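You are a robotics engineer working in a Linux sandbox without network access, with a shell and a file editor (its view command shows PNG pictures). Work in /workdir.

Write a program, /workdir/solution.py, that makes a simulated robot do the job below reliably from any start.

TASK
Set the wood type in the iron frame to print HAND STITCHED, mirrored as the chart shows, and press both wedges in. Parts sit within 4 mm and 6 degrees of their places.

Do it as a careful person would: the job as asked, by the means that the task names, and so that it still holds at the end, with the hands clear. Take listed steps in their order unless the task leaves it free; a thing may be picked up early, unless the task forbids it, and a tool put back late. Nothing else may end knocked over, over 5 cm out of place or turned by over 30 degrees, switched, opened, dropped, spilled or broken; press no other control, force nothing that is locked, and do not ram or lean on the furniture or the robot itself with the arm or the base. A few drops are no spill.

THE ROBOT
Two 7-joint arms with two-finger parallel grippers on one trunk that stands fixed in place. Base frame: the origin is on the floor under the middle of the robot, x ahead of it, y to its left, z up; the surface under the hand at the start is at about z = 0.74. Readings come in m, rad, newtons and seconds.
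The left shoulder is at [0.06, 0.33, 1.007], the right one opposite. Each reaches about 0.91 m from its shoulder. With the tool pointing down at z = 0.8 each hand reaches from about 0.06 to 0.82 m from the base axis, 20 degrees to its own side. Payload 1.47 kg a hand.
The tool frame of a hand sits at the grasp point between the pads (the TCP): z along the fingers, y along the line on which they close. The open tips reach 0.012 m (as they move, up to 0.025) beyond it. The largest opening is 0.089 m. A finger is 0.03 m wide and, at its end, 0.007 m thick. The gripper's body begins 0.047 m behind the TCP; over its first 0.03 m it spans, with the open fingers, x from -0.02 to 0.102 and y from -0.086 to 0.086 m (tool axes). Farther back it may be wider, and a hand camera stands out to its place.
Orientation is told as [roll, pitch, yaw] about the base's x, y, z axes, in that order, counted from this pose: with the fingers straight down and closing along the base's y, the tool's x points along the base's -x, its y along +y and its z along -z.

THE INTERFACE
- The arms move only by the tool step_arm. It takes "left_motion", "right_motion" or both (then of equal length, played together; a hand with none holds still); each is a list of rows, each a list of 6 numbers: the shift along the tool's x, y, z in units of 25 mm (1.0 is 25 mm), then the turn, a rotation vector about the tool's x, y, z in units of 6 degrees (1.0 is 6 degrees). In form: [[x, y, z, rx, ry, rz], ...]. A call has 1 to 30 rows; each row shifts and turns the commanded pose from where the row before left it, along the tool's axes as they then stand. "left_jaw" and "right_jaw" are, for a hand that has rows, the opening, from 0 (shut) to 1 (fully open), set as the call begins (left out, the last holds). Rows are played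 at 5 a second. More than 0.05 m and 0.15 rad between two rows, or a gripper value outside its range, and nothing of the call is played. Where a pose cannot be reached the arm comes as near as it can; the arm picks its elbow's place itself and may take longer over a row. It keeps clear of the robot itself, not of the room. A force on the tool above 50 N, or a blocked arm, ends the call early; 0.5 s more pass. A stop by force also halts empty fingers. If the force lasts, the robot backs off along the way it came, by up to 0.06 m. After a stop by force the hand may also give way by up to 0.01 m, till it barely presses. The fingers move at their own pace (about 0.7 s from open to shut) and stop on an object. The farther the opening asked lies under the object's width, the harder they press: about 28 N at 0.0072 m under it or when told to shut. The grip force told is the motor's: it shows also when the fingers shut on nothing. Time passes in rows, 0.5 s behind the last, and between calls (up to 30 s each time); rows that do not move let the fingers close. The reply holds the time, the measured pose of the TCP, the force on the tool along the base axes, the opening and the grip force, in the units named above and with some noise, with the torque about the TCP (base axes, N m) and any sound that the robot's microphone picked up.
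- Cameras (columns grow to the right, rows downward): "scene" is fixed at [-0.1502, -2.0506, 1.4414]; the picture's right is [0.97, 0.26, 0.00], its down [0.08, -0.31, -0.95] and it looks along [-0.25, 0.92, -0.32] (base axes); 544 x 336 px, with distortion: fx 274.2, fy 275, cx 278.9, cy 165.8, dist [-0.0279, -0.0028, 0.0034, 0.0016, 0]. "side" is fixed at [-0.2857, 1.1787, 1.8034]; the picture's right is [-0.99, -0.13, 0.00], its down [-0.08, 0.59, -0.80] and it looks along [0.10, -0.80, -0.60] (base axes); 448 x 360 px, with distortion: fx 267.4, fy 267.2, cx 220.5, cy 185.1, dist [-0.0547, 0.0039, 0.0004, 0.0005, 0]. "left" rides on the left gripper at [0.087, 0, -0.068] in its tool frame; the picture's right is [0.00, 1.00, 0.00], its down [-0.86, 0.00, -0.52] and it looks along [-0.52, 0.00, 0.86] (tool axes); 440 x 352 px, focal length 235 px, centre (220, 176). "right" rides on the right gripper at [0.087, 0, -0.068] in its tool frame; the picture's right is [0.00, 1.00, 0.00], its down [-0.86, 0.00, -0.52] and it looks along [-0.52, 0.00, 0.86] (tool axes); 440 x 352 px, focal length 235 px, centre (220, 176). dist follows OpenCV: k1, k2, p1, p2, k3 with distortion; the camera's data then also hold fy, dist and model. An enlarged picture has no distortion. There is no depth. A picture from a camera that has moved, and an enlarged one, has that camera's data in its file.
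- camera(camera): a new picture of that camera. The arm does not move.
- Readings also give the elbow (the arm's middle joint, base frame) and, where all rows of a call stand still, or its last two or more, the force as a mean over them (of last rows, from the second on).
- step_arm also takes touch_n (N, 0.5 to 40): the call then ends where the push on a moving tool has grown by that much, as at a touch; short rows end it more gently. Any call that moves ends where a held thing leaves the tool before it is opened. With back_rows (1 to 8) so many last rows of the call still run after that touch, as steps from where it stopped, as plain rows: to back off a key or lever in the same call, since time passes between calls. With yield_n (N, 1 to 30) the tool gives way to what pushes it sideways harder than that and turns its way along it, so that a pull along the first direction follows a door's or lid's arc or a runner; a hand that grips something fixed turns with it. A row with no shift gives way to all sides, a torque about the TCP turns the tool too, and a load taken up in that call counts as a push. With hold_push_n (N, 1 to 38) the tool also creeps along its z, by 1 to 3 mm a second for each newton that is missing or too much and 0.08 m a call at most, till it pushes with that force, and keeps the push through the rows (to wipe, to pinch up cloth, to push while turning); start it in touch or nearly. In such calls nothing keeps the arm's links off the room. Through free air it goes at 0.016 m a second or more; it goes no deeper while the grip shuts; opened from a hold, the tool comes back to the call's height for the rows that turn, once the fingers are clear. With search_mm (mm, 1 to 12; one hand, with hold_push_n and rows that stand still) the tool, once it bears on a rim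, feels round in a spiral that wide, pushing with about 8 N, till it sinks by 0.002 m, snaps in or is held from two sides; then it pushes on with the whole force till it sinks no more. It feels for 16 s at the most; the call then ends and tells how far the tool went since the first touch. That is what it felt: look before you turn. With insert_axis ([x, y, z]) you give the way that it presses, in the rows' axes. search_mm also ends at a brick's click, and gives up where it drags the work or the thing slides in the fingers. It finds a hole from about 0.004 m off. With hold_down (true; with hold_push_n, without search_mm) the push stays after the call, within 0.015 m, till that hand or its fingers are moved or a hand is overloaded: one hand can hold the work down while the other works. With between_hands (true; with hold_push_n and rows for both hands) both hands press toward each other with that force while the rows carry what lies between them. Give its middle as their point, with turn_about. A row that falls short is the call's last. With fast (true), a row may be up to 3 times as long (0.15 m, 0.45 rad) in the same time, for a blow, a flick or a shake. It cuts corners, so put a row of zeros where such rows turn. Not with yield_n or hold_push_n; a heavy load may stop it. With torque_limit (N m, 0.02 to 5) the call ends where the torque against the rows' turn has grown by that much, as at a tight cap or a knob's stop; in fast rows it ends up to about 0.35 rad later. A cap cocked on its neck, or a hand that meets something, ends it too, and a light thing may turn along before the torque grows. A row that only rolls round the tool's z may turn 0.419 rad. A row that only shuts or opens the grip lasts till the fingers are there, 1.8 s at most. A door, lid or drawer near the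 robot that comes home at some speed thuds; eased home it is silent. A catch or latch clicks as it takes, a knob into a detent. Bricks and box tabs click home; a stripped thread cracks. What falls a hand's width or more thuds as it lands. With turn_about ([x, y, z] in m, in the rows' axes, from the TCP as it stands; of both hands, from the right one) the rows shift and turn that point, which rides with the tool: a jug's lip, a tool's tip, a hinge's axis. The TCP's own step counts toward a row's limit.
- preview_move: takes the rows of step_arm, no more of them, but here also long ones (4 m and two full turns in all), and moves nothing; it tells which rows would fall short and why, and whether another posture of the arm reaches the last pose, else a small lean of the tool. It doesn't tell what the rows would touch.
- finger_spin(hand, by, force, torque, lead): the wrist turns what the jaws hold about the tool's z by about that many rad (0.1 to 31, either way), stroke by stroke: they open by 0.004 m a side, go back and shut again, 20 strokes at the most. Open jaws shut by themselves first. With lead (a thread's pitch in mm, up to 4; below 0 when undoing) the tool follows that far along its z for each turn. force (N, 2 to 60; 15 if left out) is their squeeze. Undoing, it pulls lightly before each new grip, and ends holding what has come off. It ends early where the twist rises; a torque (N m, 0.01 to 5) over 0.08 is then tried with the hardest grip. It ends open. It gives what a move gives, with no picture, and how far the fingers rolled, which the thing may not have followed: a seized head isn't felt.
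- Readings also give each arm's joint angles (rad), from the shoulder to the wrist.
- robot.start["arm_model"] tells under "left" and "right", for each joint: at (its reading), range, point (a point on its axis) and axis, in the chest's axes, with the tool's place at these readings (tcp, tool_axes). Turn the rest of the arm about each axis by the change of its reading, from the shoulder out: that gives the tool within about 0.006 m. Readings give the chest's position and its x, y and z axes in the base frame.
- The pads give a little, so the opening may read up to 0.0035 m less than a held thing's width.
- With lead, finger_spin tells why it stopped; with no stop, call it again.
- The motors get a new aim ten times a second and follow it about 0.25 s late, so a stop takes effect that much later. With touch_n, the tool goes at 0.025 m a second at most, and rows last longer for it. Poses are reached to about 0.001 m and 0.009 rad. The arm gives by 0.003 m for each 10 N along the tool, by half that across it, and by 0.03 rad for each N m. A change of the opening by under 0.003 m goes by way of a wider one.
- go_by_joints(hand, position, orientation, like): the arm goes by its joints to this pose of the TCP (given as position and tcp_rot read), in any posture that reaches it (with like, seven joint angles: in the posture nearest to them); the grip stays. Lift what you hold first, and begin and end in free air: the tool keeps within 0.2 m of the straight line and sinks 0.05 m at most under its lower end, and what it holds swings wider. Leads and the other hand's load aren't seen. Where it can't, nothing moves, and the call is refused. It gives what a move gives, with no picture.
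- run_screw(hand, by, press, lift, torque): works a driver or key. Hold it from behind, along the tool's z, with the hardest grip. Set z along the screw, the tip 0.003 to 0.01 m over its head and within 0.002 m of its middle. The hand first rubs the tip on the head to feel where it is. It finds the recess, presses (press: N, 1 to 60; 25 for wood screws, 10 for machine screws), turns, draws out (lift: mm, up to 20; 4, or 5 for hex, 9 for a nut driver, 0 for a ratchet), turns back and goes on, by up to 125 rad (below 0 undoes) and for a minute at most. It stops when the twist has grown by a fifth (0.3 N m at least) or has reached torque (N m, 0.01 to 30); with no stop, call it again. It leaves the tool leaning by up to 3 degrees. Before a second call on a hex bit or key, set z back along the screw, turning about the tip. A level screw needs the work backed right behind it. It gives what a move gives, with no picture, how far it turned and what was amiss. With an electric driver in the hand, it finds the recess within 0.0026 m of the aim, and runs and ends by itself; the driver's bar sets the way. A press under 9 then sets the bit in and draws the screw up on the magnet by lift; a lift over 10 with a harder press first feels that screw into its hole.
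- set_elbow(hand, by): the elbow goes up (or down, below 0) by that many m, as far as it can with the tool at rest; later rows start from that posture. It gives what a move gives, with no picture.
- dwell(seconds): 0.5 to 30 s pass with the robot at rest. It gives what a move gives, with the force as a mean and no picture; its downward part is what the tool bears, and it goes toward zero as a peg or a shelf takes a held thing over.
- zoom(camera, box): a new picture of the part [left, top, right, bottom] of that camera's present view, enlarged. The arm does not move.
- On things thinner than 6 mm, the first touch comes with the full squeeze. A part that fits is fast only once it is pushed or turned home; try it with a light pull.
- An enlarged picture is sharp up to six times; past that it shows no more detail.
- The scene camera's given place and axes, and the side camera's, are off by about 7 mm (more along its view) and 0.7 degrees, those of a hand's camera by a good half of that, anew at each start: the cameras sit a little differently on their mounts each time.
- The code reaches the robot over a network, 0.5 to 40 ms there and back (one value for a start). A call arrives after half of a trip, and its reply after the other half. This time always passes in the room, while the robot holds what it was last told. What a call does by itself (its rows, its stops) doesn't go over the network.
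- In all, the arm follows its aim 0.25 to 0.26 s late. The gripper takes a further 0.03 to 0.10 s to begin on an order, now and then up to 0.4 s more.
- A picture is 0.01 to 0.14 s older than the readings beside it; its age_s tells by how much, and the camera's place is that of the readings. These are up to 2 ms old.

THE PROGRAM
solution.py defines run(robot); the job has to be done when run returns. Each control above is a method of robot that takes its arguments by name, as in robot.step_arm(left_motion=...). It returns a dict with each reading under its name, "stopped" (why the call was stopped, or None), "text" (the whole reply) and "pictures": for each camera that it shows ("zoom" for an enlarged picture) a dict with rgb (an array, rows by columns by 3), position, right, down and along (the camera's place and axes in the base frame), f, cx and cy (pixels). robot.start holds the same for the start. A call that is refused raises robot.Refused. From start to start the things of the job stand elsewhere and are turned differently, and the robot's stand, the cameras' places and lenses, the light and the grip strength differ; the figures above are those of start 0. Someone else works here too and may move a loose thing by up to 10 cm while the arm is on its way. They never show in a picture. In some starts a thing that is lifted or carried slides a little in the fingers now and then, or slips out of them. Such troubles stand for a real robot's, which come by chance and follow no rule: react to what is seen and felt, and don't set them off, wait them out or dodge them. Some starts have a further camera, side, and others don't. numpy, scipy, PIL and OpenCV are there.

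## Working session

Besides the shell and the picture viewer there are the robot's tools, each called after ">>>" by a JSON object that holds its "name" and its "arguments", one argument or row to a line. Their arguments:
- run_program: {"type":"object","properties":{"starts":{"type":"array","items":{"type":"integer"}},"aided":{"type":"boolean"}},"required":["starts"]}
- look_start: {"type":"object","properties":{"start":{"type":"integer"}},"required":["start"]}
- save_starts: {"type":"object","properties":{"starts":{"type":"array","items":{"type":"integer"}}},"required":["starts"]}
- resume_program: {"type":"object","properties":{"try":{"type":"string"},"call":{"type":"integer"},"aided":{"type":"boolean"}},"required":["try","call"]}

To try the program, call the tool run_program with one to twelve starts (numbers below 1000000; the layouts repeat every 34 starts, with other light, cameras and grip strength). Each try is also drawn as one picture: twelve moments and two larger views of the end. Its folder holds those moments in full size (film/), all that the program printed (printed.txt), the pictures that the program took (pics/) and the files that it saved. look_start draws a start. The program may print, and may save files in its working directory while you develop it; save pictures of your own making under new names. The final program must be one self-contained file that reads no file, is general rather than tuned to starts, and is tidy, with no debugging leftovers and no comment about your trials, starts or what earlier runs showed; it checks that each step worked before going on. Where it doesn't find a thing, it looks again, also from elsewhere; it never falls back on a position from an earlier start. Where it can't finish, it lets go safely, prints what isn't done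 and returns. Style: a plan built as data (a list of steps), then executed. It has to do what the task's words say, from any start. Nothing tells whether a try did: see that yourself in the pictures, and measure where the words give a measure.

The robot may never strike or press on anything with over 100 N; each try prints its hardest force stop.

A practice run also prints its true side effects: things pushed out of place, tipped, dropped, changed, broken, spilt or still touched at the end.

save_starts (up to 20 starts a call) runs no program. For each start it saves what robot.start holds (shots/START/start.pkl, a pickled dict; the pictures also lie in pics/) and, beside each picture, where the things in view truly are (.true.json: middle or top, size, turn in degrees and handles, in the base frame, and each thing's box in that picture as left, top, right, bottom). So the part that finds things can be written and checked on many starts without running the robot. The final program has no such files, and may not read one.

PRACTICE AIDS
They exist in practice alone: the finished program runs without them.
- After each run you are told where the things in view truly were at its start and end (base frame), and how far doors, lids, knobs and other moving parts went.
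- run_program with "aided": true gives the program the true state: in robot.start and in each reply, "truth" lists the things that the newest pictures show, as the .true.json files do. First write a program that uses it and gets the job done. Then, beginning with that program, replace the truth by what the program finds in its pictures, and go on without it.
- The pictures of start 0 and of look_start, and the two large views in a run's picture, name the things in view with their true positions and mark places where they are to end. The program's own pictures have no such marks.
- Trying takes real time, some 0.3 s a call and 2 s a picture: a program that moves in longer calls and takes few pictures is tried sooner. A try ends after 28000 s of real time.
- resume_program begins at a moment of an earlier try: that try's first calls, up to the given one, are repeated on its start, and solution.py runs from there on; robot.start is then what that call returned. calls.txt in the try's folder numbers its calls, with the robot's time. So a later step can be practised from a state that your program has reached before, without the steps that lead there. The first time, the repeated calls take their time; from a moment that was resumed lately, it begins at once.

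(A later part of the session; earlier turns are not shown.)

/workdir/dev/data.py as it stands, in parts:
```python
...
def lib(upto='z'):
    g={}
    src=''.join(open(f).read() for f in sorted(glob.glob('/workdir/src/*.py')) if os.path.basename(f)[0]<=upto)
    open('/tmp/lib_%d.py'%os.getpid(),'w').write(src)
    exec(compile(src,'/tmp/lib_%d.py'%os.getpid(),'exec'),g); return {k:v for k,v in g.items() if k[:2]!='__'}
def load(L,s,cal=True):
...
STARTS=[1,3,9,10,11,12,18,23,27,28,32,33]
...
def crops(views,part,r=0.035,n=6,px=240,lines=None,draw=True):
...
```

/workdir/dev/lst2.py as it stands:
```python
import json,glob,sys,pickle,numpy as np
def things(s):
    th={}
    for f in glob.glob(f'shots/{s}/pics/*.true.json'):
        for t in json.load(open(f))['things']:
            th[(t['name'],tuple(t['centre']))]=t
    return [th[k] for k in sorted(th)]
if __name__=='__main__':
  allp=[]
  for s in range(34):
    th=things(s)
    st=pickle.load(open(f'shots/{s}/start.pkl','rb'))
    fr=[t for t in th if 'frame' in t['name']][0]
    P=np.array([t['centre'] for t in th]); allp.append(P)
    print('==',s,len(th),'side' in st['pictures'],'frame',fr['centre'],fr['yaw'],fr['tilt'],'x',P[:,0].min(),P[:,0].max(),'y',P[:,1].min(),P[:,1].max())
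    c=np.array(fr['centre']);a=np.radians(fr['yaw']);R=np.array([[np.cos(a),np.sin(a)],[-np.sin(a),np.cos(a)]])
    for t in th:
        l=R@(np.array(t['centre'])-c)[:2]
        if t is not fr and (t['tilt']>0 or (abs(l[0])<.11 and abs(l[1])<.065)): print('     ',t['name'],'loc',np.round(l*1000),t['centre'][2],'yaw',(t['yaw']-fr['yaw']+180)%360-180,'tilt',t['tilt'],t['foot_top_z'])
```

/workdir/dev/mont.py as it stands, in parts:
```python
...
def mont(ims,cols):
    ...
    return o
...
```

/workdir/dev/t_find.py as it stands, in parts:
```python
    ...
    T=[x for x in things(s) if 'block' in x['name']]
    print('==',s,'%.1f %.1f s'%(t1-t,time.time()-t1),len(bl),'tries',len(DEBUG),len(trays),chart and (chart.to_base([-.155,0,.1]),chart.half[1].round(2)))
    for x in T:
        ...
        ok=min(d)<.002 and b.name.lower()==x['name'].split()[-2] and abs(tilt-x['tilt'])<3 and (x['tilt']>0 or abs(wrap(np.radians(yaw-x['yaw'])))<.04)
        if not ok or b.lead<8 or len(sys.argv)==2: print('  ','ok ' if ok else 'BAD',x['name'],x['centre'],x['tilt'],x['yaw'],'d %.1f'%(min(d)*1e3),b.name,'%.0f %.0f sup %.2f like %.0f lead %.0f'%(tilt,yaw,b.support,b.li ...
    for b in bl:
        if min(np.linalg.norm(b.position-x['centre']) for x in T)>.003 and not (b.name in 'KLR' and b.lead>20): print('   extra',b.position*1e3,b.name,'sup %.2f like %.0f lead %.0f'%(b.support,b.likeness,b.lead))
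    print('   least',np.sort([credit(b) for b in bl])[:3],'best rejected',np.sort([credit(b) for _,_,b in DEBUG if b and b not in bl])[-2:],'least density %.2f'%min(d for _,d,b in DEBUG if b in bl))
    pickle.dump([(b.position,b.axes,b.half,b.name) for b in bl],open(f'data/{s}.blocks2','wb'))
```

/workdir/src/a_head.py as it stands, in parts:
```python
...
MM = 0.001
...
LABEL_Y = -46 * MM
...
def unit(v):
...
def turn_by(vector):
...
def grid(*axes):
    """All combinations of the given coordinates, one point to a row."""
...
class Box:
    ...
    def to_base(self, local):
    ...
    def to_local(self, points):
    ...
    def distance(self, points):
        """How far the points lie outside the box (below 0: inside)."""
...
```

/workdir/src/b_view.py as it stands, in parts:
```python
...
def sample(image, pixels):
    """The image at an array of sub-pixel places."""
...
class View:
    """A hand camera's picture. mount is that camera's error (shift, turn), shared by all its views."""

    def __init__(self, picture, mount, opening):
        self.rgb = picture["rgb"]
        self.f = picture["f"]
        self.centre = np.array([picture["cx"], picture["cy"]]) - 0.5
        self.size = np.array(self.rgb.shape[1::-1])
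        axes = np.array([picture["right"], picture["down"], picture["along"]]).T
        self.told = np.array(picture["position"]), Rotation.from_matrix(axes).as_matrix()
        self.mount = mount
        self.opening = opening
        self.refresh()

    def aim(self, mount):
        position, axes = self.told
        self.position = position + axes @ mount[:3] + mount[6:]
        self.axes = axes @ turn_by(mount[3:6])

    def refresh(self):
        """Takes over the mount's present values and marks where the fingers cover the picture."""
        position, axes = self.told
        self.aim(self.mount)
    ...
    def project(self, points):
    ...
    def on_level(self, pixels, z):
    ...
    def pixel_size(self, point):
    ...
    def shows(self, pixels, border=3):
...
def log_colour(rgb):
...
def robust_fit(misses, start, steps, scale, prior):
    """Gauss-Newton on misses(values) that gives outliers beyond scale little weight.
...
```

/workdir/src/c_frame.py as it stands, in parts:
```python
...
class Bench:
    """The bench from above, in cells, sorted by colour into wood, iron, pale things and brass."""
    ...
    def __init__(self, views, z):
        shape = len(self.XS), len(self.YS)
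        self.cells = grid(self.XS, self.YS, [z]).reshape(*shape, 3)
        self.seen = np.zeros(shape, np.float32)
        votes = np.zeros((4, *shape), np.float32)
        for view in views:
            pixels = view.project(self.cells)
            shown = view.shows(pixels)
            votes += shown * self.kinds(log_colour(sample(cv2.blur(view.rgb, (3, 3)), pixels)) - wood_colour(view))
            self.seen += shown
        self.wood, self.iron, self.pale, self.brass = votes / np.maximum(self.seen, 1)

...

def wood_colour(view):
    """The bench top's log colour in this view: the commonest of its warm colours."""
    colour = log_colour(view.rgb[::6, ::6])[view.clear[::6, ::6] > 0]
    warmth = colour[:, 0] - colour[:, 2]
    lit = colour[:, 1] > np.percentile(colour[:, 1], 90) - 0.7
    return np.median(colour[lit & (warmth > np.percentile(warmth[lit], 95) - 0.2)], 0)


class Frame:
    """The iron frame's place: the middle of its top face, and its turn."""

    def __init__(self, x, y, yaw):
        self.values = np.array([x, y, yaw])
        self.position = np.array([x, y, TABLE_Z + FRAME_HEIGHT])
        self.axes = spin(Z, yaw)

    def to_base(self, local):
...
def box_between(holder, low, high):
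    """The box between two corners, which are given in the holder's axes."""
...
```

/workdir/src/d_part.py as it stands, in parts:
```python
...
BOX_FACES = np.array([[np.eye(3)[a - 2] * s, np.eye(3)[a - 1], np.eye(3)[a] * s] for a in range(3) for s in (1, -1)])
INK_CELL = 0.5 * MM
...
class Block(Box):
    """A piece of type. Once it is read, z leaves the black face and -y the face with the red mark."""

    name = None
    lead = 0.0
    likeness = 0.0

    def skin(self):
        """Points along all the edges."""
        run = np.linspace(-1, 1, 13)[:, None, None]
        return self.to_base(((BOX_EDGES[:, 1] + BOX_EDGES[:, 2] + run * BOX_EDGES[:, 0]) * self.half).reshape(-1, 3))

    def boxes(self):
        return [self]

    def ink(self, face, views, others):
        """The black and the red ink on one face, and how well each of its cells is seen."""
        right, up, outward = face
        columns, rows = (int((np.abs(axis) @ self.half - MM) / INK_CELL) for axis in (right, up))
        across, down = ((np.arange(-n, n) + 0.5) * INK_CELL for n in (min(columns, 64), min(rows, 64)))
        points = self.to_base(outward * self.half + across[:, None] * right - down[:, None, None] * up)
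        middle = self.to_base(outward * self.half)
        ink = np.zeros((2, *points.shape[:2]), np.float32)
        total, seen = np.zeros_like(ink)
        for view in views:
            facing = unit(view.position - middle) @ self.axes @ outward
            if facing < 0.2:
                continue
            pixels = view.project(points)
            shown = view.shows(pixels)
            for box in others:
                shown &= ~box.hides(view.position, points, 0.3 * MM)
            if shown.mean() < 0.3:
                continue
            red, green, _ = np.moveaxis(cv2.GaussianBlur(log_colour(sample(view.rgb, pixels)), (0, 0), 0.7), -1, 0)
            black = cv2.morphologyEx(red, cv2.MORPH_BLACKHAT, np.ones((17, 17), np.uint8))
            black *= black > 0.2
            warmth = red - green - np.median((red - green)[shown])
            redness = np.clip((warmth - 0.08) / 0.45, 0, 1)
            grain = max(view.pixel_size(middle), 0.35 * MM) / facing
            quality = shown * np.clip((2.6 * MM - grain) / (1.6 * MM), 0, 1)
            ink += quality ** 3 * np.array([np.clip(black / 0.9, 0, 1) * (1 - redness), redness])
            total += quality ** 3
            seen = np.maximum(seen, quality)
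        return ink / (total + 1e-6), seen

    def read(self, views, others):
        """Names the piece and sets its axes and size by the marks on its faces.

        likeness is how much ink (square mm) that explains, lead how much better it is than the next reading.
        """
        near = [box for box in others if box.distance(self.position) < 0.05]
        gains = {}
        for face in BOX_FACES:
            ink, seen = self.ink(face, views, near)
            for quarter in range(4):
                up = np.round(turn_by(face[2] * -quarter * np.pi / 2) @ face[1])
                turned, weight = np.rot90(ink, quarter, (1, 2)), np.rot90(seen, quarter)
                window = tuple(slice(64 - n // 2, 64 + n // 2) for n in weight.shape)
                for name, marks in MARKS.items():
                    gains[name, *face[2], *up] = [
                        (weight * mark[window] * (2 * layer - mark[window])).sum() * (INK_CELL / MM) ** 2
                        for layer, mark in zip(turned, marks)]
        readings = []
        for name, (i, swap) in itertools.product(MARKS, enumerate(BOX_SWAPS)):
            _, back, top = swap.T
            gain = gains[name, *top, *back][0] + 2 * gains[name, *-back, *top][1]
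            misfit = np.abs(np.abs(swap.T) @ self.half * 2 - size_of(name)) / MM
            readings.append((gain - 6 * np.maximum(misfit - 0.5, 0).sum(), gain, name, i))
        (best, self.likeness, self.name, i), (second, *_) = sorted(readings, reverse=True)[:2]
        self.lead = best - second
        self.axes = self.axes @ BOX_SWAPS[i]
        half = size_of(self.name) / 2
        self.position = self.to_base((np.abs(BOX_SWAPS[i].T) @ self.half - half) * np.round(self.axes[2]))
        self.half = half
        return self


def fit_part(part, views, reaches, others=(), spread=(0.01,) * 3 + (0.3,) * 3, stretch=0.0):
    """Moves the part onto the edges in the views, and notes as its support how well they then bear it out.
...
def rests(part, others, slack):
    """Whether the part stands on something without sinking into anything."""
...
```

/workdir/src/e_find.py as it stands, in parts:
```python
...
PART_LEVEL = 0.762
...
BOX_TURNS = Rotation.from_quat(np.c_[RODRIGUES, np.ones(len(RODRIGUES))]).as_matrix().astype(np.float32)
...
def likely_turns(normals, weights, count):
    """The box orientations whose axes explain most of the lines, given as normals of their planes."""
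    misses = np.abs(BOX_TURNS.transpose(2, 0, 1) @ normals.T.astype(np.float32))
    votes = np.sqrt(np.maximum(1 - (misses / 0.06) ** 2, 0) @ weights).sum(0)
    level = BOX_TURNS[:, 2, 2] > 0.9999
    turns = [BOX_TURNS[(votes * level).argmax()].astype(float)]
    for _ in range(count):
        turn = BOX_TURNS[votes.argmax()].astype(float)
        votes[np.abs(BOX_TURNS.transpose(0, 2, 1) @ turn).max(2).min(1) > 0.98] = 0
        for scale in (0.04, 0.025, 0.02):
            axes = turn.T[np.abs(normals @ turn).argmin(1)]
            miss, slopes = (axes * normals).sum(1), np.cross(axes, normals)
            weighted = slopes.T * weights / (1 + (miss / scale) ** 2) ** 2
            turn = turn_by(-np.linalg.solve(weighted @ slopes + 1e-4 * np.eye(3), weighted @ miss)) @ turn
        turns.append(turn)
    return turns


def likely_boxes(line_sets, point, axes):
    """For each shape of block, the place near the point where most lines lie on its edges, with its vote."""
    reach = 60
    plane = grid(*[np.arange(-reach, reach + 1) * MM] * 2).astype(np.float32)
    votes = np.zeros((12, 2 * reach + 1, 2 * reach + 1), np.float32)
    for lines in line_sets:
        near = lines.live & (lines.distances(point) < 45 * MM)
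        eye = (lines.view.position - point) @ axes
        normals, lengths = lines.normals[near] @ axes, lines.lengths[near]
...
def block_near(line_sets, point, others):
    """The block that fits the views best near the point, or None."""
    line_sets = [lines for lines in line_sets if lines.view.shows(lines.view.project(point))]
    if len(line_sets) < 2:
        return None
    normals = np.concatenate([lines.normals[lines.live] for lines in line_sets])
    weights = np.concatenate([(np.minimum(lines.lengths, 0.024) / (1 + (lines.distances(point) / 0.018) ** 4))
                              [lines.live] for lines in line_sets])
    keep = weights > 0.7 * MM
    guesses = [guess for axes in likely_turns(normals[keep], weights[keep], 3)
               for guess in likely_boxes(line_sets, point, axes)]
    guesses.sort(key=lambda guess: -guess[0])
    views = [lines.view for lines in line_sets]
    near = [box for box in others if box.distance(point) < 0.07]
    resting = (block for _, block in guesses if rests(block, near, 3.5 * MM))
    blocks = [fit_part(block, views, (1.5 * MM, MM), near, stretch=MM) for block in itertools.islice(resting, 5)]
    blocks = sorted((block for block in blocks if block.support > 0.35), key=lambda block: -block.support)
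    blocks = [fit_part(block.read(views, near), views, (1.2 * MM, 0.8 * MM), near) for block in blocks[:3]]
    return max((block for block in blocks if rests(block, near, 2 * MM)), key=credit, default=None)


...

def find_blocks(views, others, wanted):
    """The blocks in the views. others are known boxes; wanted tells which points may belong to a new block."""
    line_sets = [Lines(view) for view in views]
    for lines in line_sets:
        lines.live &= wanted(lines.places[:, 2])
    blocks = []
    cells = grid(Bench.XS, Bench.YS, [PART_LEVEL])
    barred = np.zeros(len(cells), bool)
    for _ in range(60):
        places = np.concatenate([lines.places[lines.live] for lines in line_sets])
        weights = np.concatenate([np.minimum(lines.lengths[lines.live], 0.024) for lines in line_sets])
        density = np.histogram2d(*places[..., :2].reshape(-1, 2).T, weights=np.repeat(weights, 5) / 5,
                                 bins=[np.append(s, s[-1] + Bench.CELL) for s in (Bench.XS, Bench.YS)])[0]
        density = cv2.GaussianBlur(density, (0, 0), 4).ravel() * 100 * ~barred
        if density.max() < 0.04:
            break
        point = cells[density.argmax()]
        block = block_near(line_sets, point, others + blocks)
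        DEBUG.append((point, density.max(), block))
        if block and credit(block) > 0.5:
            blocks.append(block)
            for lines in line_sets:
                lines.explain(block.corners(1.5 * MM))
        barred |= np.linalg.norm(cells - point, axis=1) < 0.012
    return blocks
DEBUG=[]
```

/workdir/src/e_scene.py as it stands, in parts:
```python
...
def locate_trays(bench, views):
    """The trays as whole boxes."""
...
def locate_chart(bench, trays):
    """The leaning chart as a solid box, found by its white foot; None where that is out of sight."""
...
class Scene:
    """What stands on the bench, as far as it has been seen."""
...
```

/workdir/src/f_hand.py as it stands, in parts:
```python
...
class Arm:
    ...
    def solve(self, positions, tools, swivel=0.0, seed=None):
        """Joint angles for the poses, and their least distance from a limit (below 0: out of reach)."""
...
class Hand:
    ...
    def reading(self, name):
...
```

```bash
cd /workdir && python - <<'E'
s=open('src/d_part.py').read()
s=s.replace('''    lead = 0.0
    likeness = 0.0
''','''    lead = likeness = stain = 0.0

    @property
    def credit(self):
        """How well the views bear the piece out; true pieces come well above a half."""
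        return self.support + min(self.likeness, 90) / 300 - 2 * max(self.stain - 0.06, 0)
''')
s=s.replace('"""The black and the red ink on one face, and how well each of its cells is seen."""','"""The black ink, the red ink and the other grey on one face, and how well each of its cells is seen."""')
s=s.replace("ink = np.zeros((2, *points.shape[:2]), np.float32)\n        total, seen = np.zeros_like(ink)","ink = np.zeros((3, *points.shape[:2]), np.float32)\n        total, seen = np.zeros_like(ink[:2])")
s=s.replace('''            red, green, _ = np.moveaxis(cv2.GaussianBlur(log_colour(sample(view.rgb, pixels)), (0, 0), 0.7), -1, 0)
''','''            colour = cv2.GaussianBlur(log_colour(sample(view.rgb, pixels)), (0, 0), 0.7) - view.wood
            red, green, blue = np.moveaxis(colour, -1, 0)
''')
s=s.replace('''            ink += quality ** 3 * np.array([np.clip(black / 0.9, 0, 1) * (1 - redness), redness])
''','''            grey = (red - blue < -0.27) & (black == 0)
            ink += quality ** 3 * np.array([np.clip(black / 0.9, 0, 1) * (1 - redness), redness, grey])
''')
s=s.replace('''        likeness is how much ink (square mm) that explains, lead how much better it is than the next reading.
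''','''        likeness is how much ink (square mm) that explains, lead how much better it is than the next reading,
        and stain the share of the faces that then looks wrong.
''')
s=s.replace('''        gains = {}
        for face in BOX_FACES:
            ink, seen = self.ink(face, views, near)
''','''        gains, inked, area = {}, 0, 1
        for face in BOX_FACES:
            ink, seen = self.ink(face, views, near)
            inked += (seen * ink ** 2).sum() * (INK_CELL / MM) ** 2
            area += seen.sum() * (INK_CELL / MM) ** 2
''')
s=s.replace('''        self.lead = best - second
''','''        self.lead, self.stain = best - second, (inked - self.likeness) / area
''')
open('src/d_part.py','w').write(s)
s=open('src/e_find.py').read()
i,j=s.index('    return max((block for block in blocks if rests'),s.index('def find_blocks')
s=s[:i]+'''    blocks = [block.read(views, near) for block in blocks if rests(block, near, 2 * MM)]
    return max(blocks, key=lambda block: block.credit, default=None)


'''+s[j:]
s=s.replace("credit(block) > 0.5","block.credit > 0.5").replace("wood_colour(view)","view.wood")
open('src/e_find.py','w').write(s)
c=open('src/c_frame.py').read()
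i,j=c.index('def wood_colour'),c.index('class Frame')
c=c[:i]+c[j:]; c=c.replace("wood_colour(view)","view.wood"); open('src/c_frame.py','w').write(c)
b=open('src/b_view.py').read()
b=b.replace('''    """A hand camera's picture. mount is that camera's error (shift, turn), shared by all its views."""

    def __init__(self, picture, mount, opening):''','''    """A hand camera's picture.

    mount holds that camera's errors and is shared by all its views: its shift, its turn, and the arm's offset.
    wood is the bench top's log colour; left out, it is taken from the picture.
    """

    def __init__(self, picture, mount, opening, wood=None):''')
b=b.replace('''        self.refresh()

    def aim''','''        self.refresh()
        self.wood = self.commonest_warm_colour() if wood is None else wood

    def commonest_warm_colour(self):
        colour = log_colour(self.rgb[::6, ::6])[self.clear[::6, ::6] > 0]
        warmth = colour[:, 0] - colour[:, 2]
        lit = colour[:, 1] > np.percentile(colour[:, 1], 90) - 0.7
        return np.median(colour[lit & (warmth > np.percentile(warmth[lit], 95) - 0.2)], 0)

    def aim''')
open('src/b_view.py','w').write(b)
t=open('dev/t_find.py').read()
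t=t.replace("credit(b)","b.credit").replace("lead %.0f'%(tilt,yaw,b.support,b.likeness,b.lead)","lead %.0f stain %.2f'%(tilt,yaw,b.support,b.likeness,b.lead,b.stain)").replace("lead %.0f'%(b.support,b.likeness,b.lead)","lead %.0f stain %.2f'%(b.support,b.likeness,b.lead,b.stain)").replace("chart.half[1].round(2)","float(chart.half[1].round(2))").replace("'least density","'stain %.2f'%max(b.stain for b in bl),'least density")
open('dev/t_find.py','w').write(t)
E
cat > dev/all.sh <<'E'
export OMP_NUM_THREADS=1; cd /workdir; (python $1 1 3 9 10 11 12 > /tmp/o1 2>&1 & python $1 18 23 27 28 32 33 > /tmp/o2 2>&1; wait); cat /tmp/o1 /tmp/o2
E
sh dev/all.sh dev/t_find.py | cut -c1-150
```

```text
== 1 2.0 11.5 s 16 tries 60 2 None
   BAD letter c block [0.726, -0.006, 0.749] 90 -59.0 d 0.9 T 90 139 sup 0.71 like -16 lead 6 stain 0.02
   ok  letter t block [0.576, 0.067, 0.752] 90 -97.0 d 1.6 T 89 -96 sup 0.75 like 0 lead 1 stain 0.00
   least [0.65 0.75 0.9 ] best rejected [-0.54 -0.53] stain 0.03 least density 0.14
== 3 2.0 12.8 s 16 tries 60 2 (array([ 0.74, -0.01,  0.74]), 0.25)
   least [0.84 0.89 0.96] best rejected [0.41 0.41] stain 0.02 least density 0.13
== 9 1.8 13.0 s 16 tries 60 2 (array([ 0.83, -0.05,  0.74]), 0.25)
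   least [0.94 1.01 1.04] best rejected [0.36 0.41] stain 0.02 least density 0.20
== 10 1.8 10.8 s 16 tries 60 2 (array([0.84, 0.15, 0.74]), 0.24)
   ok  letter a block [0.459, 0.447, 0.75] 90 -28.0 d 1.7 A 89 119 sup 0.68 like -5 lead 7 stain 0.02
   BAD sprig block [0.741, -0.006, 0.752] 0 123.0 d 2.9 sprig 10 123 sup 0.40 like 185 lead 250 stain 0.02
   least [0.67 0.7  0.94] best rejected [0.31 0.42] stain 0.03 least density 0.11
== 11 1.8 11.8 s 16 tries 60 2 (array([0.84, 0.05, 0.74]), 0.28)
   BAD letter e block [0.471, 0.153, 0.748] 90 -113.0 d 0.8 L 91 -42 sup 0.65 like 17 lead 8 stain 0.02
   least [0.71 0.75 0.8 ] best rejected [0.39 0.46] stain 0.02 least density 0.21
== 12 1.8 11.8 s 16 tries 60 2 (array([ 0.84, -0.09,  0.74]), 0.25)
   least [0.88 0.92 0.92] best rejected [0.43 0.43] stain 0.02 least density 0.16
== 18 2.0 12.6 s 16 tries 60 2 (array([ 0.77, -0.02,  0.74]), 0.26)
   BAD letter t block [0.626, -0.116, 0.749] 90 28.0 d 0.8 S 89 71 sup 0.64 like 0 lead 1 stain 0.00
   least [0.64 0.85 0.96] best rejected [0.3  0.34] stain 0.03 least density 0.15
== 23 1.9 10.2 s 16 tries 60 2 (array([ 0.86, -0.02,  0.74]), 0.33)
   ok  letter e block [0.588, 0.302, 0.768] 0 73.0 d 0.7 E 1 73 sup 0.77 like 51 lead 8 stain 0.03
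   least [0.95 0.96 0.96] best rejected [0.19 0.19] stain 0.03 least density 0.11
== 27 1.9 11.1 s 16 tries 60 2 (array([ 0.84, -0.  ,  0.74]), 0.26)
   ok  letter e block [0.778, -0.067, 0.752] 90 76.0 d 0.3 E 90 76 sup 0.76 like 0 lead 1 stain 0.00
   BAD letter n block [0.614, -0.483, 0.752] 0 180.0 d 0.8 N 0 0 sup 0.73 like 114 lead 4 stain 0.01
   least [0.76 0.85 0.94] best rejected [0.19 0.21] stain 0.03 least density 0.15
== 28 1.9 11.9 s 16 tries 60 2 (array([0.82, 0.08, 0.74]), 0.25)
   BAD sprig block [0.475, 0.096, 0.752] 0 72.0 d 2.5 sprig 9 72 sup 0.41 like 268 lead 350 stain -0.00
   least [0.71 0.9  0.93] best rejected [0.34 0.35] stain 0.01 least density 0.16
== 32 1.7 10.9 s 16 tries 60 2 None
   BAD letter h block [0.753, 0.444, 0.752] 0 -172.0 d 0.5 H 0 8 sup 0.90 like 134 lead 1 stain 0.01
   ok  letter t block [0.644, -0.07, 0.752] 90 -5.0 d 0.3 T 90 -4 sup 0.77 like 0 lead 1 stain 0.00
   least [0.77 0.98 0.98] best rejected [0.35 0.39] stain 0.02 least density 0.13
== 33 1.9 11.6 s 16 tries 60 2 (array([0.84, 0.03, 0.74]), 0.26)
   least [0.93 1.   1.03] best rejected [0.33 0.33] stain 0.01 least density 0.15
```

```bash
cd /workdir && python - <<'E'
s=open('src/e_find.py').read()
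i,j=s.index('    level = BOX_TURNS[:, 2, 2]'),s.index('def likely_boxes')
s=s[:i]+'''    turns = []
    for level in [True] + [False] * count:
        turn = BOX_TURNS[(votes * (BOX_TURNS[:, 2, 2] > 0.9999) if level else votes).argmax()].astype(float)
        if not level:
            votes[np.abs(BOX_TURNS.transpose(0, 2, 1) @ turn).max(2).min(1) > 0.98] = 0
        for scale in (0.04, 0.025, 0.02):
            axes = turn.T[np.abs(normals @ turn).argmin(1)]
            miss, slopes = (axes * normals).sum(1), np.cross(axes, normals) * (Z if level else 1)
            weighted = slopes.T * weights / (1 + (miss / scale) ** 2) ** 2
            turn = turn_by(-np.linalg.solve(weighted @ slopes + 1e-4 * np.eye(3), weighted @ miss)) @ turn
        turns.append(turn)
    return turns


'''+s[j:]
open('src/e_find.py','w').write(s)
E
cat > src/e_gwedge.py <<'E'
# ---------------------------------------------------------------- the wedges

def ring(radius, z):
    angles = np.linspace(0, 2 * np.pi, 16, endpoint=False)
    return np.c_[radius * np.cos(angles), radius * np.sin(angles), np.full(16, z)]


# The corners of a wedge's body, which tapers to its foot, and of its knob, counted from the middle of the whole.
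WEDGE_BODY = np.r_[grid([-5, 5], [-9.5, 9.5], [-17]), grid([-8, 8], [-12, 12], [-10, 1])] * MM
WEDGE_KNOB = np.r_[ring(7.3, 6.5), ring(7.5, 15.2), ring(6, 17)] * MM
WEDGE_CORNERS = np.r_[WEDGE_BODY, WEDGE_KNOB]
# Every way that a wedge can lie, in steps of about fifteen degrees.
WEDGE_TURNS = Rotation.from_euler("ZYZ", [
    (yaw, tilt, roll) for tilt in range(0, 121, 15) for roll in range(0, 180, 15)
    for yaw in np.linspace(0, 360, int(24 * np.sin(np.radians(tilt))) + 1, endpoint=False)], degrees=True).as_matrix()


class Wedge(Box):
    """A brass wedge; z runs from its foot to its knob, y along its long side."""

    name = "wedge"
    lead = likeness = np.inf

    def __init__(self, position, axes):
        super().__init__(position, axes, np.array([8, 12, 17]) * MM)

    @property
    def credit(self):
        return self.support

    def skin(self):
        shares = np.linspace(0, 1, 5)[:, None, None, None]
        between = shares * WEDGE_BODY[:, None] + (1 - shares) * WEDGE_BODY
        return self.to_base(np.r_[between.reshape(-1, 3), WEDGE_KNOB])

    def boxes(self):
        return [box_between(self, np.array(low) * MM, np.array(high) * MM)
                for low, high in (([-8, -12, -15], [8, 12, 1]), ([-7, -7, 1], [7, 7, 17]))]

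    def edges(self, view):
        """Points on the outlines of the body and the knob, as shares of the half sizes, and their directions."""
        outlines = []
        for corners in (WEDGE_BODY, WEDGE_KNOB):
            pixels = view.project(self.to_base(corners)).astype(np.float32)
            order = cv2.convexHull(pixels, returnPoints=False)[:, 0]
            outlines.append((corners[order], pixels[order]))
        points, tangents = [], []
        for (corners, _), (_, cover) in (outlines, outlines[::-1]):
            for a, b in zip(corners, np.roll(corners, -1, 0)):
                count = int(np.linalg.norm(b - a) / 0.0018) + 1
                for point in a + (np.arange(count)[:, None] + 0.5) / count * (b - a):
                    hidden = cv2.pointPolygonTest(cover, tuple(view.project(self.to_base(point))), True) > -2
                    knob_in_front = self.to_local(view.position)[2] > 0
                    if not hidden or (point[2] > 2 * MM) == knob_in_front:
                        points.append(point)
                        tangents.append(b - a)
        return np.array(points) / self.half, unit(np.array(tangents))

    def read(self, views, others):
        return self


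def brass_patches(view, covered):
    """The outlines of the brass patches of about a wedge's size, outside the covered shapes."""
    colour = log_colour(cv2.blur(view.rgb, (3, 3))) - view.wood
    brass = ((colour[..., 1] - colour[..., 2] > 0.3) & (view.clear > 0)).astype(np.uint8)
    for corners in covered:
        cv2.fillConvexPoly(brass, cv2.convexHull(view.project(corners).astype(np.int32)), 0)
    brass = cv2.morphologyEx(brass, cv2.MORPH_OPEN, np.ones((3, 3), np.uint8))
    brass = cv2.morphologyEx(brass, cv2.MORPH_CLOSE, np.ones((9, 9), np.uint8))
    patches = []
    for contour in cv2.findContours(brass, cv2.RETR_EXTERNAL, cv2.CHAIN_APPROX_SIMPLE)[0]:
        outline = cv2.convexHull(contour)[:, 0].astype(np.float32)
        place = view.on_level(outline.mean(0), PART_LEVEL)
        if 120 < cv2.contourArea(outline) * (view.pixel_size(place) / MM) ** 2 < 1600:
            patches.append((view, outline, place))
    return patches


def wedge_from(patches, views, others):
    """The wedge whose outline best fills the patches, or None."""
    headings = ring(1, 0)[:, :2]
    normals, offsets = [], []
    for view, outline, _ in patches:
        flat = (outline - view.centre) / view.f @ headings.T
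        whole = view.shows(outline[flat.argmax(0)] + 3 * headings)
        normals.append(unit(np.c_[headings, -flat.max(0)][whole] @ view.axes.T))
        offsets.append(normals[-1] @ view.position)
    normals, offsets = np.concatenate(normals), np.concatenate(offsets)
    if len(normals) < 20:
        return None

    def misses(position, axes):
        return (normals @ axes @ WEDGE_CORNERS.T).max(-1) + position @ normals.T - offsets

    gaps = misses(np.zeros(3), WEDGE_TURNS)
    positions = -gaps @ np.linalg.pinv(normals).T
    costs = np.log1p(((gaps + positions @ normals.T) / MM) ** 2).sum(1)
    near = [box for box in others if box.distance(patches[0][2]) < 0.07]
    wedges = []
    for _ in range(5):
        position, axes = positions[costs.argmin()], WEDGE_TURNS[costs.argmin()]
        costs[(WEDGE_TURNS[:, :, 2] @ axes[:, 2] > 0.9) & (np.abs(WEDGE_TURNS[:, :, 0] @ axes[:, 0]) > 0.9)] = np.inf
        for scale in (1.5 * MM, MM, 0.7 * MM):
            values, _ = robust_fit(lambda v: misses(position + v[:3], axes @ turn_by(v[3:])), np.zeros(6), 4, scale,
                                   (np.zeros(6), [0.004] * 3 + [0.1] * 3))
            position, axes = position + values[:3], axes @ turn_by(values[3:])
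        wedges.append(fit_part(Wedge(position, axes), views, (1.8 * MM, 1.2 * MM, 0.8 * MM), near))
    return max((wedge for wedge in wedges if rests(wedge, near, 2.5 * MM)), key=lambda w: w.credit, default=None)


def find_wedges(views, others, covered, wanted):
    """The wedges in the views. covered are the corners of things whose colour could pass for brass."""
    patches = [patch for view in views for patch in brass_patches(view, covered) if wanted(patch[2])]
    wedges = []
    while patches:
        groups = [[p for p in patches if np.linalg.norm(p[2] - middle[2]) < 0.022] for middle in patches]
        group = max(groups, key=len)
        patches = [p for p in patches if not any(p is q for q in group)]
        wedge = wedge_from(group, views, others + [box for wedge in wedges for box in wedge.boxes()])
        DEBUG.append((group[0][2], len(group), wedge))
        if wedge and wedge.credit > 0.5:
            wedges.append(wedge)
    return wedges


E
cat > dev/t_wedge.py <<'E'
import sys,time; sys.path.insert(0,'dev')
from data import *
L=lib(); globals().update(L)
ims=[]
for s in [int(a) for a in sys.argv[1:]] or STARTS:
    vs,mounts=load(L,s); DEBUG.clear()
    fr=Frame(*pickle.load(open(f'data/{s}.pkl.cal','rb'))[1])
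    sv=[v for v in vs if v.kind=='survey']
    trays=locate_trays(Bench(sv,.758),sv); chart=locate_chart(Bench(sv,.74),trays); sc=Scene(fr,trays,chart); t=time.time()
    sc.parts=[Block(*b[:3]) for b in pickle.load(open(f'data/{s}.blocks2','rb'))]
    cov=[b.corners(.0007) for b in sc.parts]+[fr.to_base(grid([-.031,.031],LABEL_Y+np.array([-.007,.007]),[0]))]
    ws=find_wedges(sv,sc.boxes(),cov,lambda p:(chart is None or chart.distance(p)>0) and abs(p[1])<.62)
    T=[x for x in things(s) if 'wedge' in x['name']]
    print('==',s,'%.1f s'%(time.time()-t),len(ws),[(n,w and round(float(w.credit),2)) for _,n,w in DEBUG])
    for x in T:
        if not ws: break
        d=[np.linalg.norm(b.position-x['centre']) for b in ws]; b=ws[int(np.argmin(d))]
        tilt=np.degrees(np.arccos(np.clip(b.axes[2,2],-1,1))); yaw=np.degrees(np.arctan2(b.axes[1,0],b.axes[0,0]))
        print('    ',(b.position-x['centre'])*1e3,x['tilt'],'%.0f'%tilt,'dyaw %.0f'%((yaw-x['yaw']+90)%180-90))
        if x['tilt']>0 or s in(1,10): ims+=crops(vs,b,.026,5,300)
cv2.imwrite(f'v/w{sys.argv[1]}.png',mont(ims,5))
E
sh dev/all.sh dev/t_wedge.py | cut -c1-150
```

```text
== 1 0.7 s 2 [(5, 0.66), (4, 0.68)]
     [0.74 0.75 0.52] 0 1 dyaw -1
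     [0.51 0.96 0.54] 0 0 dyaw -2
== 3 0.8 s 0 [(6, 0.28), (3, 0.3)]
== 9 0.8 s 2 [(6, 0.64), (5, 0.66), (1, None)]
     [0.33 0.28 0.56] 0 1 dyaw -1
     [-0.22  0.56  0.45] 90 90 dyaw -84
== 10 0.8 s 2 [(6, 0.65), (4, 0.73)]
     [0.44 0.32 0.41] 0 0 dyaw 0
     [0.45 0.29 0.6 ] 0 1 dyaw -1
== 11 0.5 s 2 [(5, 0.72), (3, 0.73)]
     [ 0.65 -0.65  0.15] 0 1 dyaw -1
     [ 0.71 -0.21  0.06] 0 0 dyaw -0
== 12 0.5 s 2 [(4, 0.75), (2, 0.61)]
     [ 0.35  0.1  -0.02] 90 90 dyaw -84
     [0.22 0.45 0.79] 0 0 dyaw -1
== 18 0.6 s 2 [(4, 0.62), (4, 0.53)]
     [ 0.99 -0.1   0.78] 0 3 dyaw 8
     [ 0.03  0.56 -0.4 ] 6 6 dyaw -1
== 23 0.7 s 2 [(5, 0.66), (4, 0.65)]
     [-0.24 -0.23  0.56] 0 0 dyaw -0
     [-0.1  -0.45 -0.35] 0 1 dyaw 1
== 27 0.6 s 2 [(4, 0.7), (3, 0.64)]
     [-0.24  0.54  0.41] 0 0 dyaw -1
     [0.12 0.53 0.29] 0 3 dyaw 1
== 28 0.8 s 2 [(5, 0.64), (4, 0.71)]
     [ 0.49 -0.01  0.74] 0 0 dyaw 0
     [-0.24 -0.36  0.61] 0 2 dyaw 1
== 32 0.6 s 2 [(5, 0.68), (3, 0.69)]
     [ 0.36 -0.27  0.26] 0 1 dyaw -0
     [ 0.1  -0.22 -0.34] 0 1 dyaw 1
== 33 0.7 s 2 [(6, 0.67), (4, 0.67)]
     [-0.68  0.44  0.08] 0 0 dyaw -1
     [-0.72 -0.01  0.95] 0 2 dyaw 3
```

View /workdir/v/w1.png

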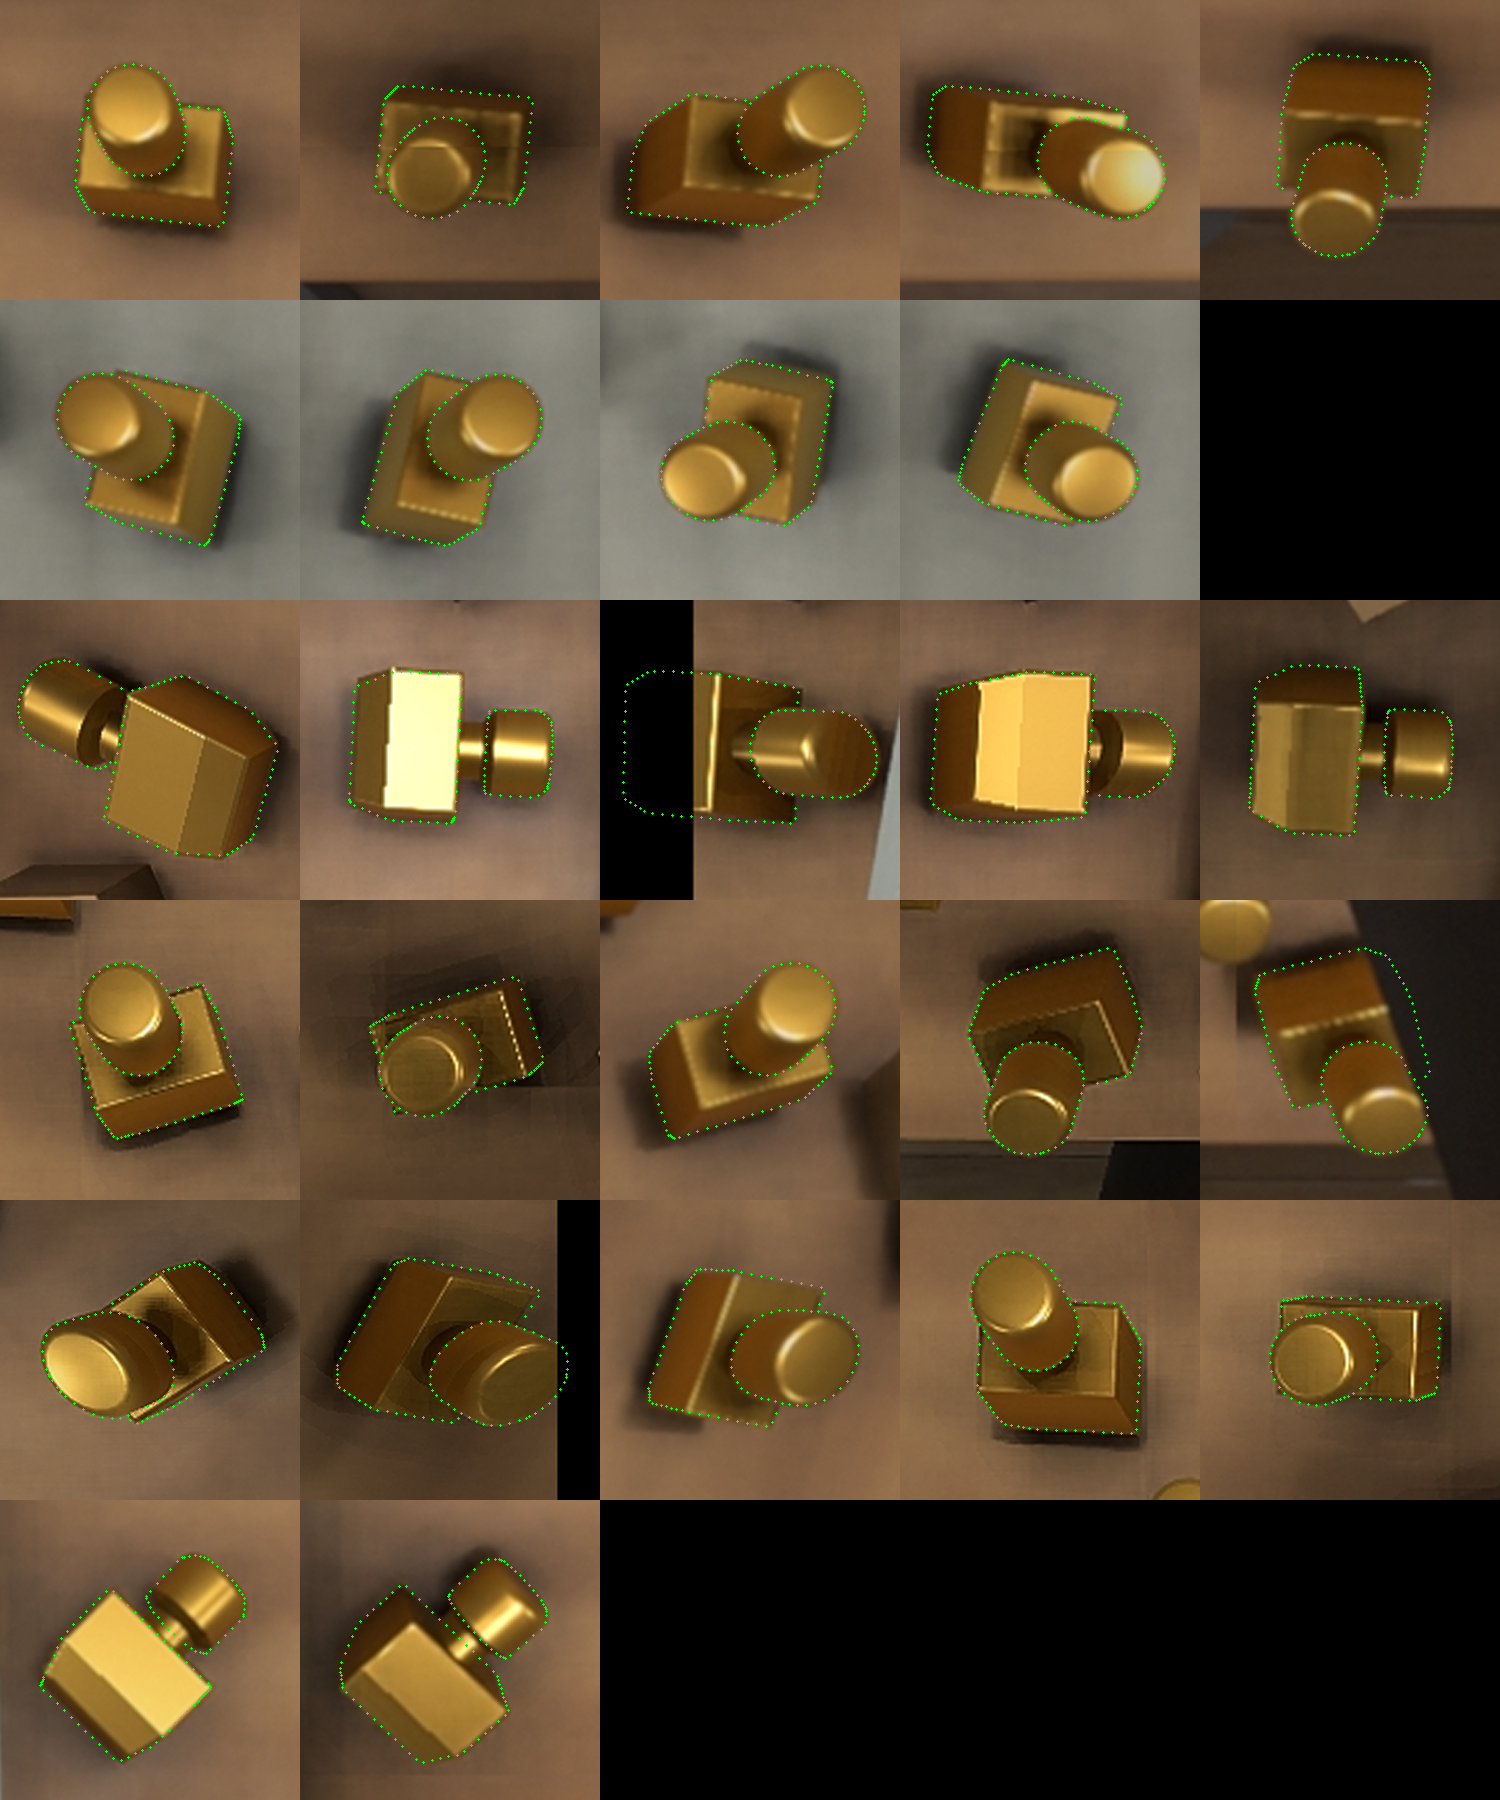

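```bash
cd /workdir && OMP_NUM_THREADS=1 python - <<'E'
import sys,time; sys.path.insert(0,'dev')
from data import *
L=lib(); globals().update(L)
G=L['fit_part'].__globals__
def setup(s):
    vs,mounts=load(L,s); fr=Frame(*pickle.load(open(f'data/{s}.pkl.cal','rb'))[1]); sv=[v for v in vs if v.kind=='survey']
    sc=Scene(fr,locate_trays(Bench(sv,.758),sv),None); sc.parts=[Block(*b[:3]) for b in pickle.load(open(f'data/{s}.blocks2','rb'))]
    cov=[b.corners(.0007) for b in sc.parts]+[fr.to_base(grid([-.031,.031],LABEL_Y+np.array([-.007,.007]),[0]))]
    return vs,sv,sc,cov
vs,sv,sc,cov=setup(3); DEBUG.clear(); find_wedges(sv,sc.boxes(),cov,lambda p:p[0]<.72 and abs(p[1])<.62)
ims=[]
for _,n,w in DEBUG[:2]:
    print(w.position,w.axes[2]); ims+=crops(sv,w,.035,6,250)
    for v in sv:
        for _,o,p in brass_patches(v,cov): cv2.polylines(v.rgb,[o.astype(np.int32)],True,(0,255,255),1)
    ims+=crops(sv,w,.035,6,250,draw=False)
cv2.imwrite('v/a.png',mont(ims,6)); print([x for x in things(3) if 'wedge' in x['name']])
W=[]
for s in (9,10,12,1):
    vs,sv,sc,cov=setup(s); W+=[(w,[v for v in vs if v.shows(v.project(w.position))]) for w in find_wedges(sv,sc.boxes(),cov,lambda p:p[0]<.8 and abs(p[1])<.62)]
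p=np.array([5,9.5,8,12,-10,1,7.3,6.5,7.5,15.2,6.])
def score(p):
    G['WEDGE_BODY']=np.r_[grid([-p[0],p[0]],[-p[1],p[1]],[-17]),grid([-p[2],p[2]],[-p[3],p[3]],p[4:6])]*MM
    G['WEDGE_KNOB']=np.r_[ring(p[6],p[7]),ring(p[8],p[9]),ring(p[10],17)]*MM
    return np.mean([fit_part(w,v,[.001]).support for w,v in W])
best=score(p); print(best)
for st in (.5,.25):
  for i in range(len(p)):
    for d in (st,-st):
        while True:
            q=p.copy(); q[i]+=d; sq=score(q)
            if sq>best+.001: best,p=sq,q
            else: break
print(best,p)
E
```

```text
[ 0.57 -0.12  0.77] [0.05 0.01 1.  ]
[ 0.41 -0.4   0.78] [0.08 0.28 0.96]
[{'name': 'brass wedge', 'centre': [0.412, -0.398, 0.773], 'size': [0.016, 0.024, 0.034], 'yaw': 150.0, 'tilt': 0, 'foot_top_z': [0.756, 0.79]}, {'name': 'brass wedge', 'centre': [0.57, -0.128, 0.762], 'size': [0.016, 0.024, 0.034], 'yaw': -163.0, 'tilt': 73, 'foot_top_z': [0.746, 0.779], 'box': [100, 132, 127, 151]}]
0.6619186775897391
0.7036598069019707 [  5.    10.     7.75  12.   -11.     1.     7.3    6.75   7.5   15.2    6.5 ]
```

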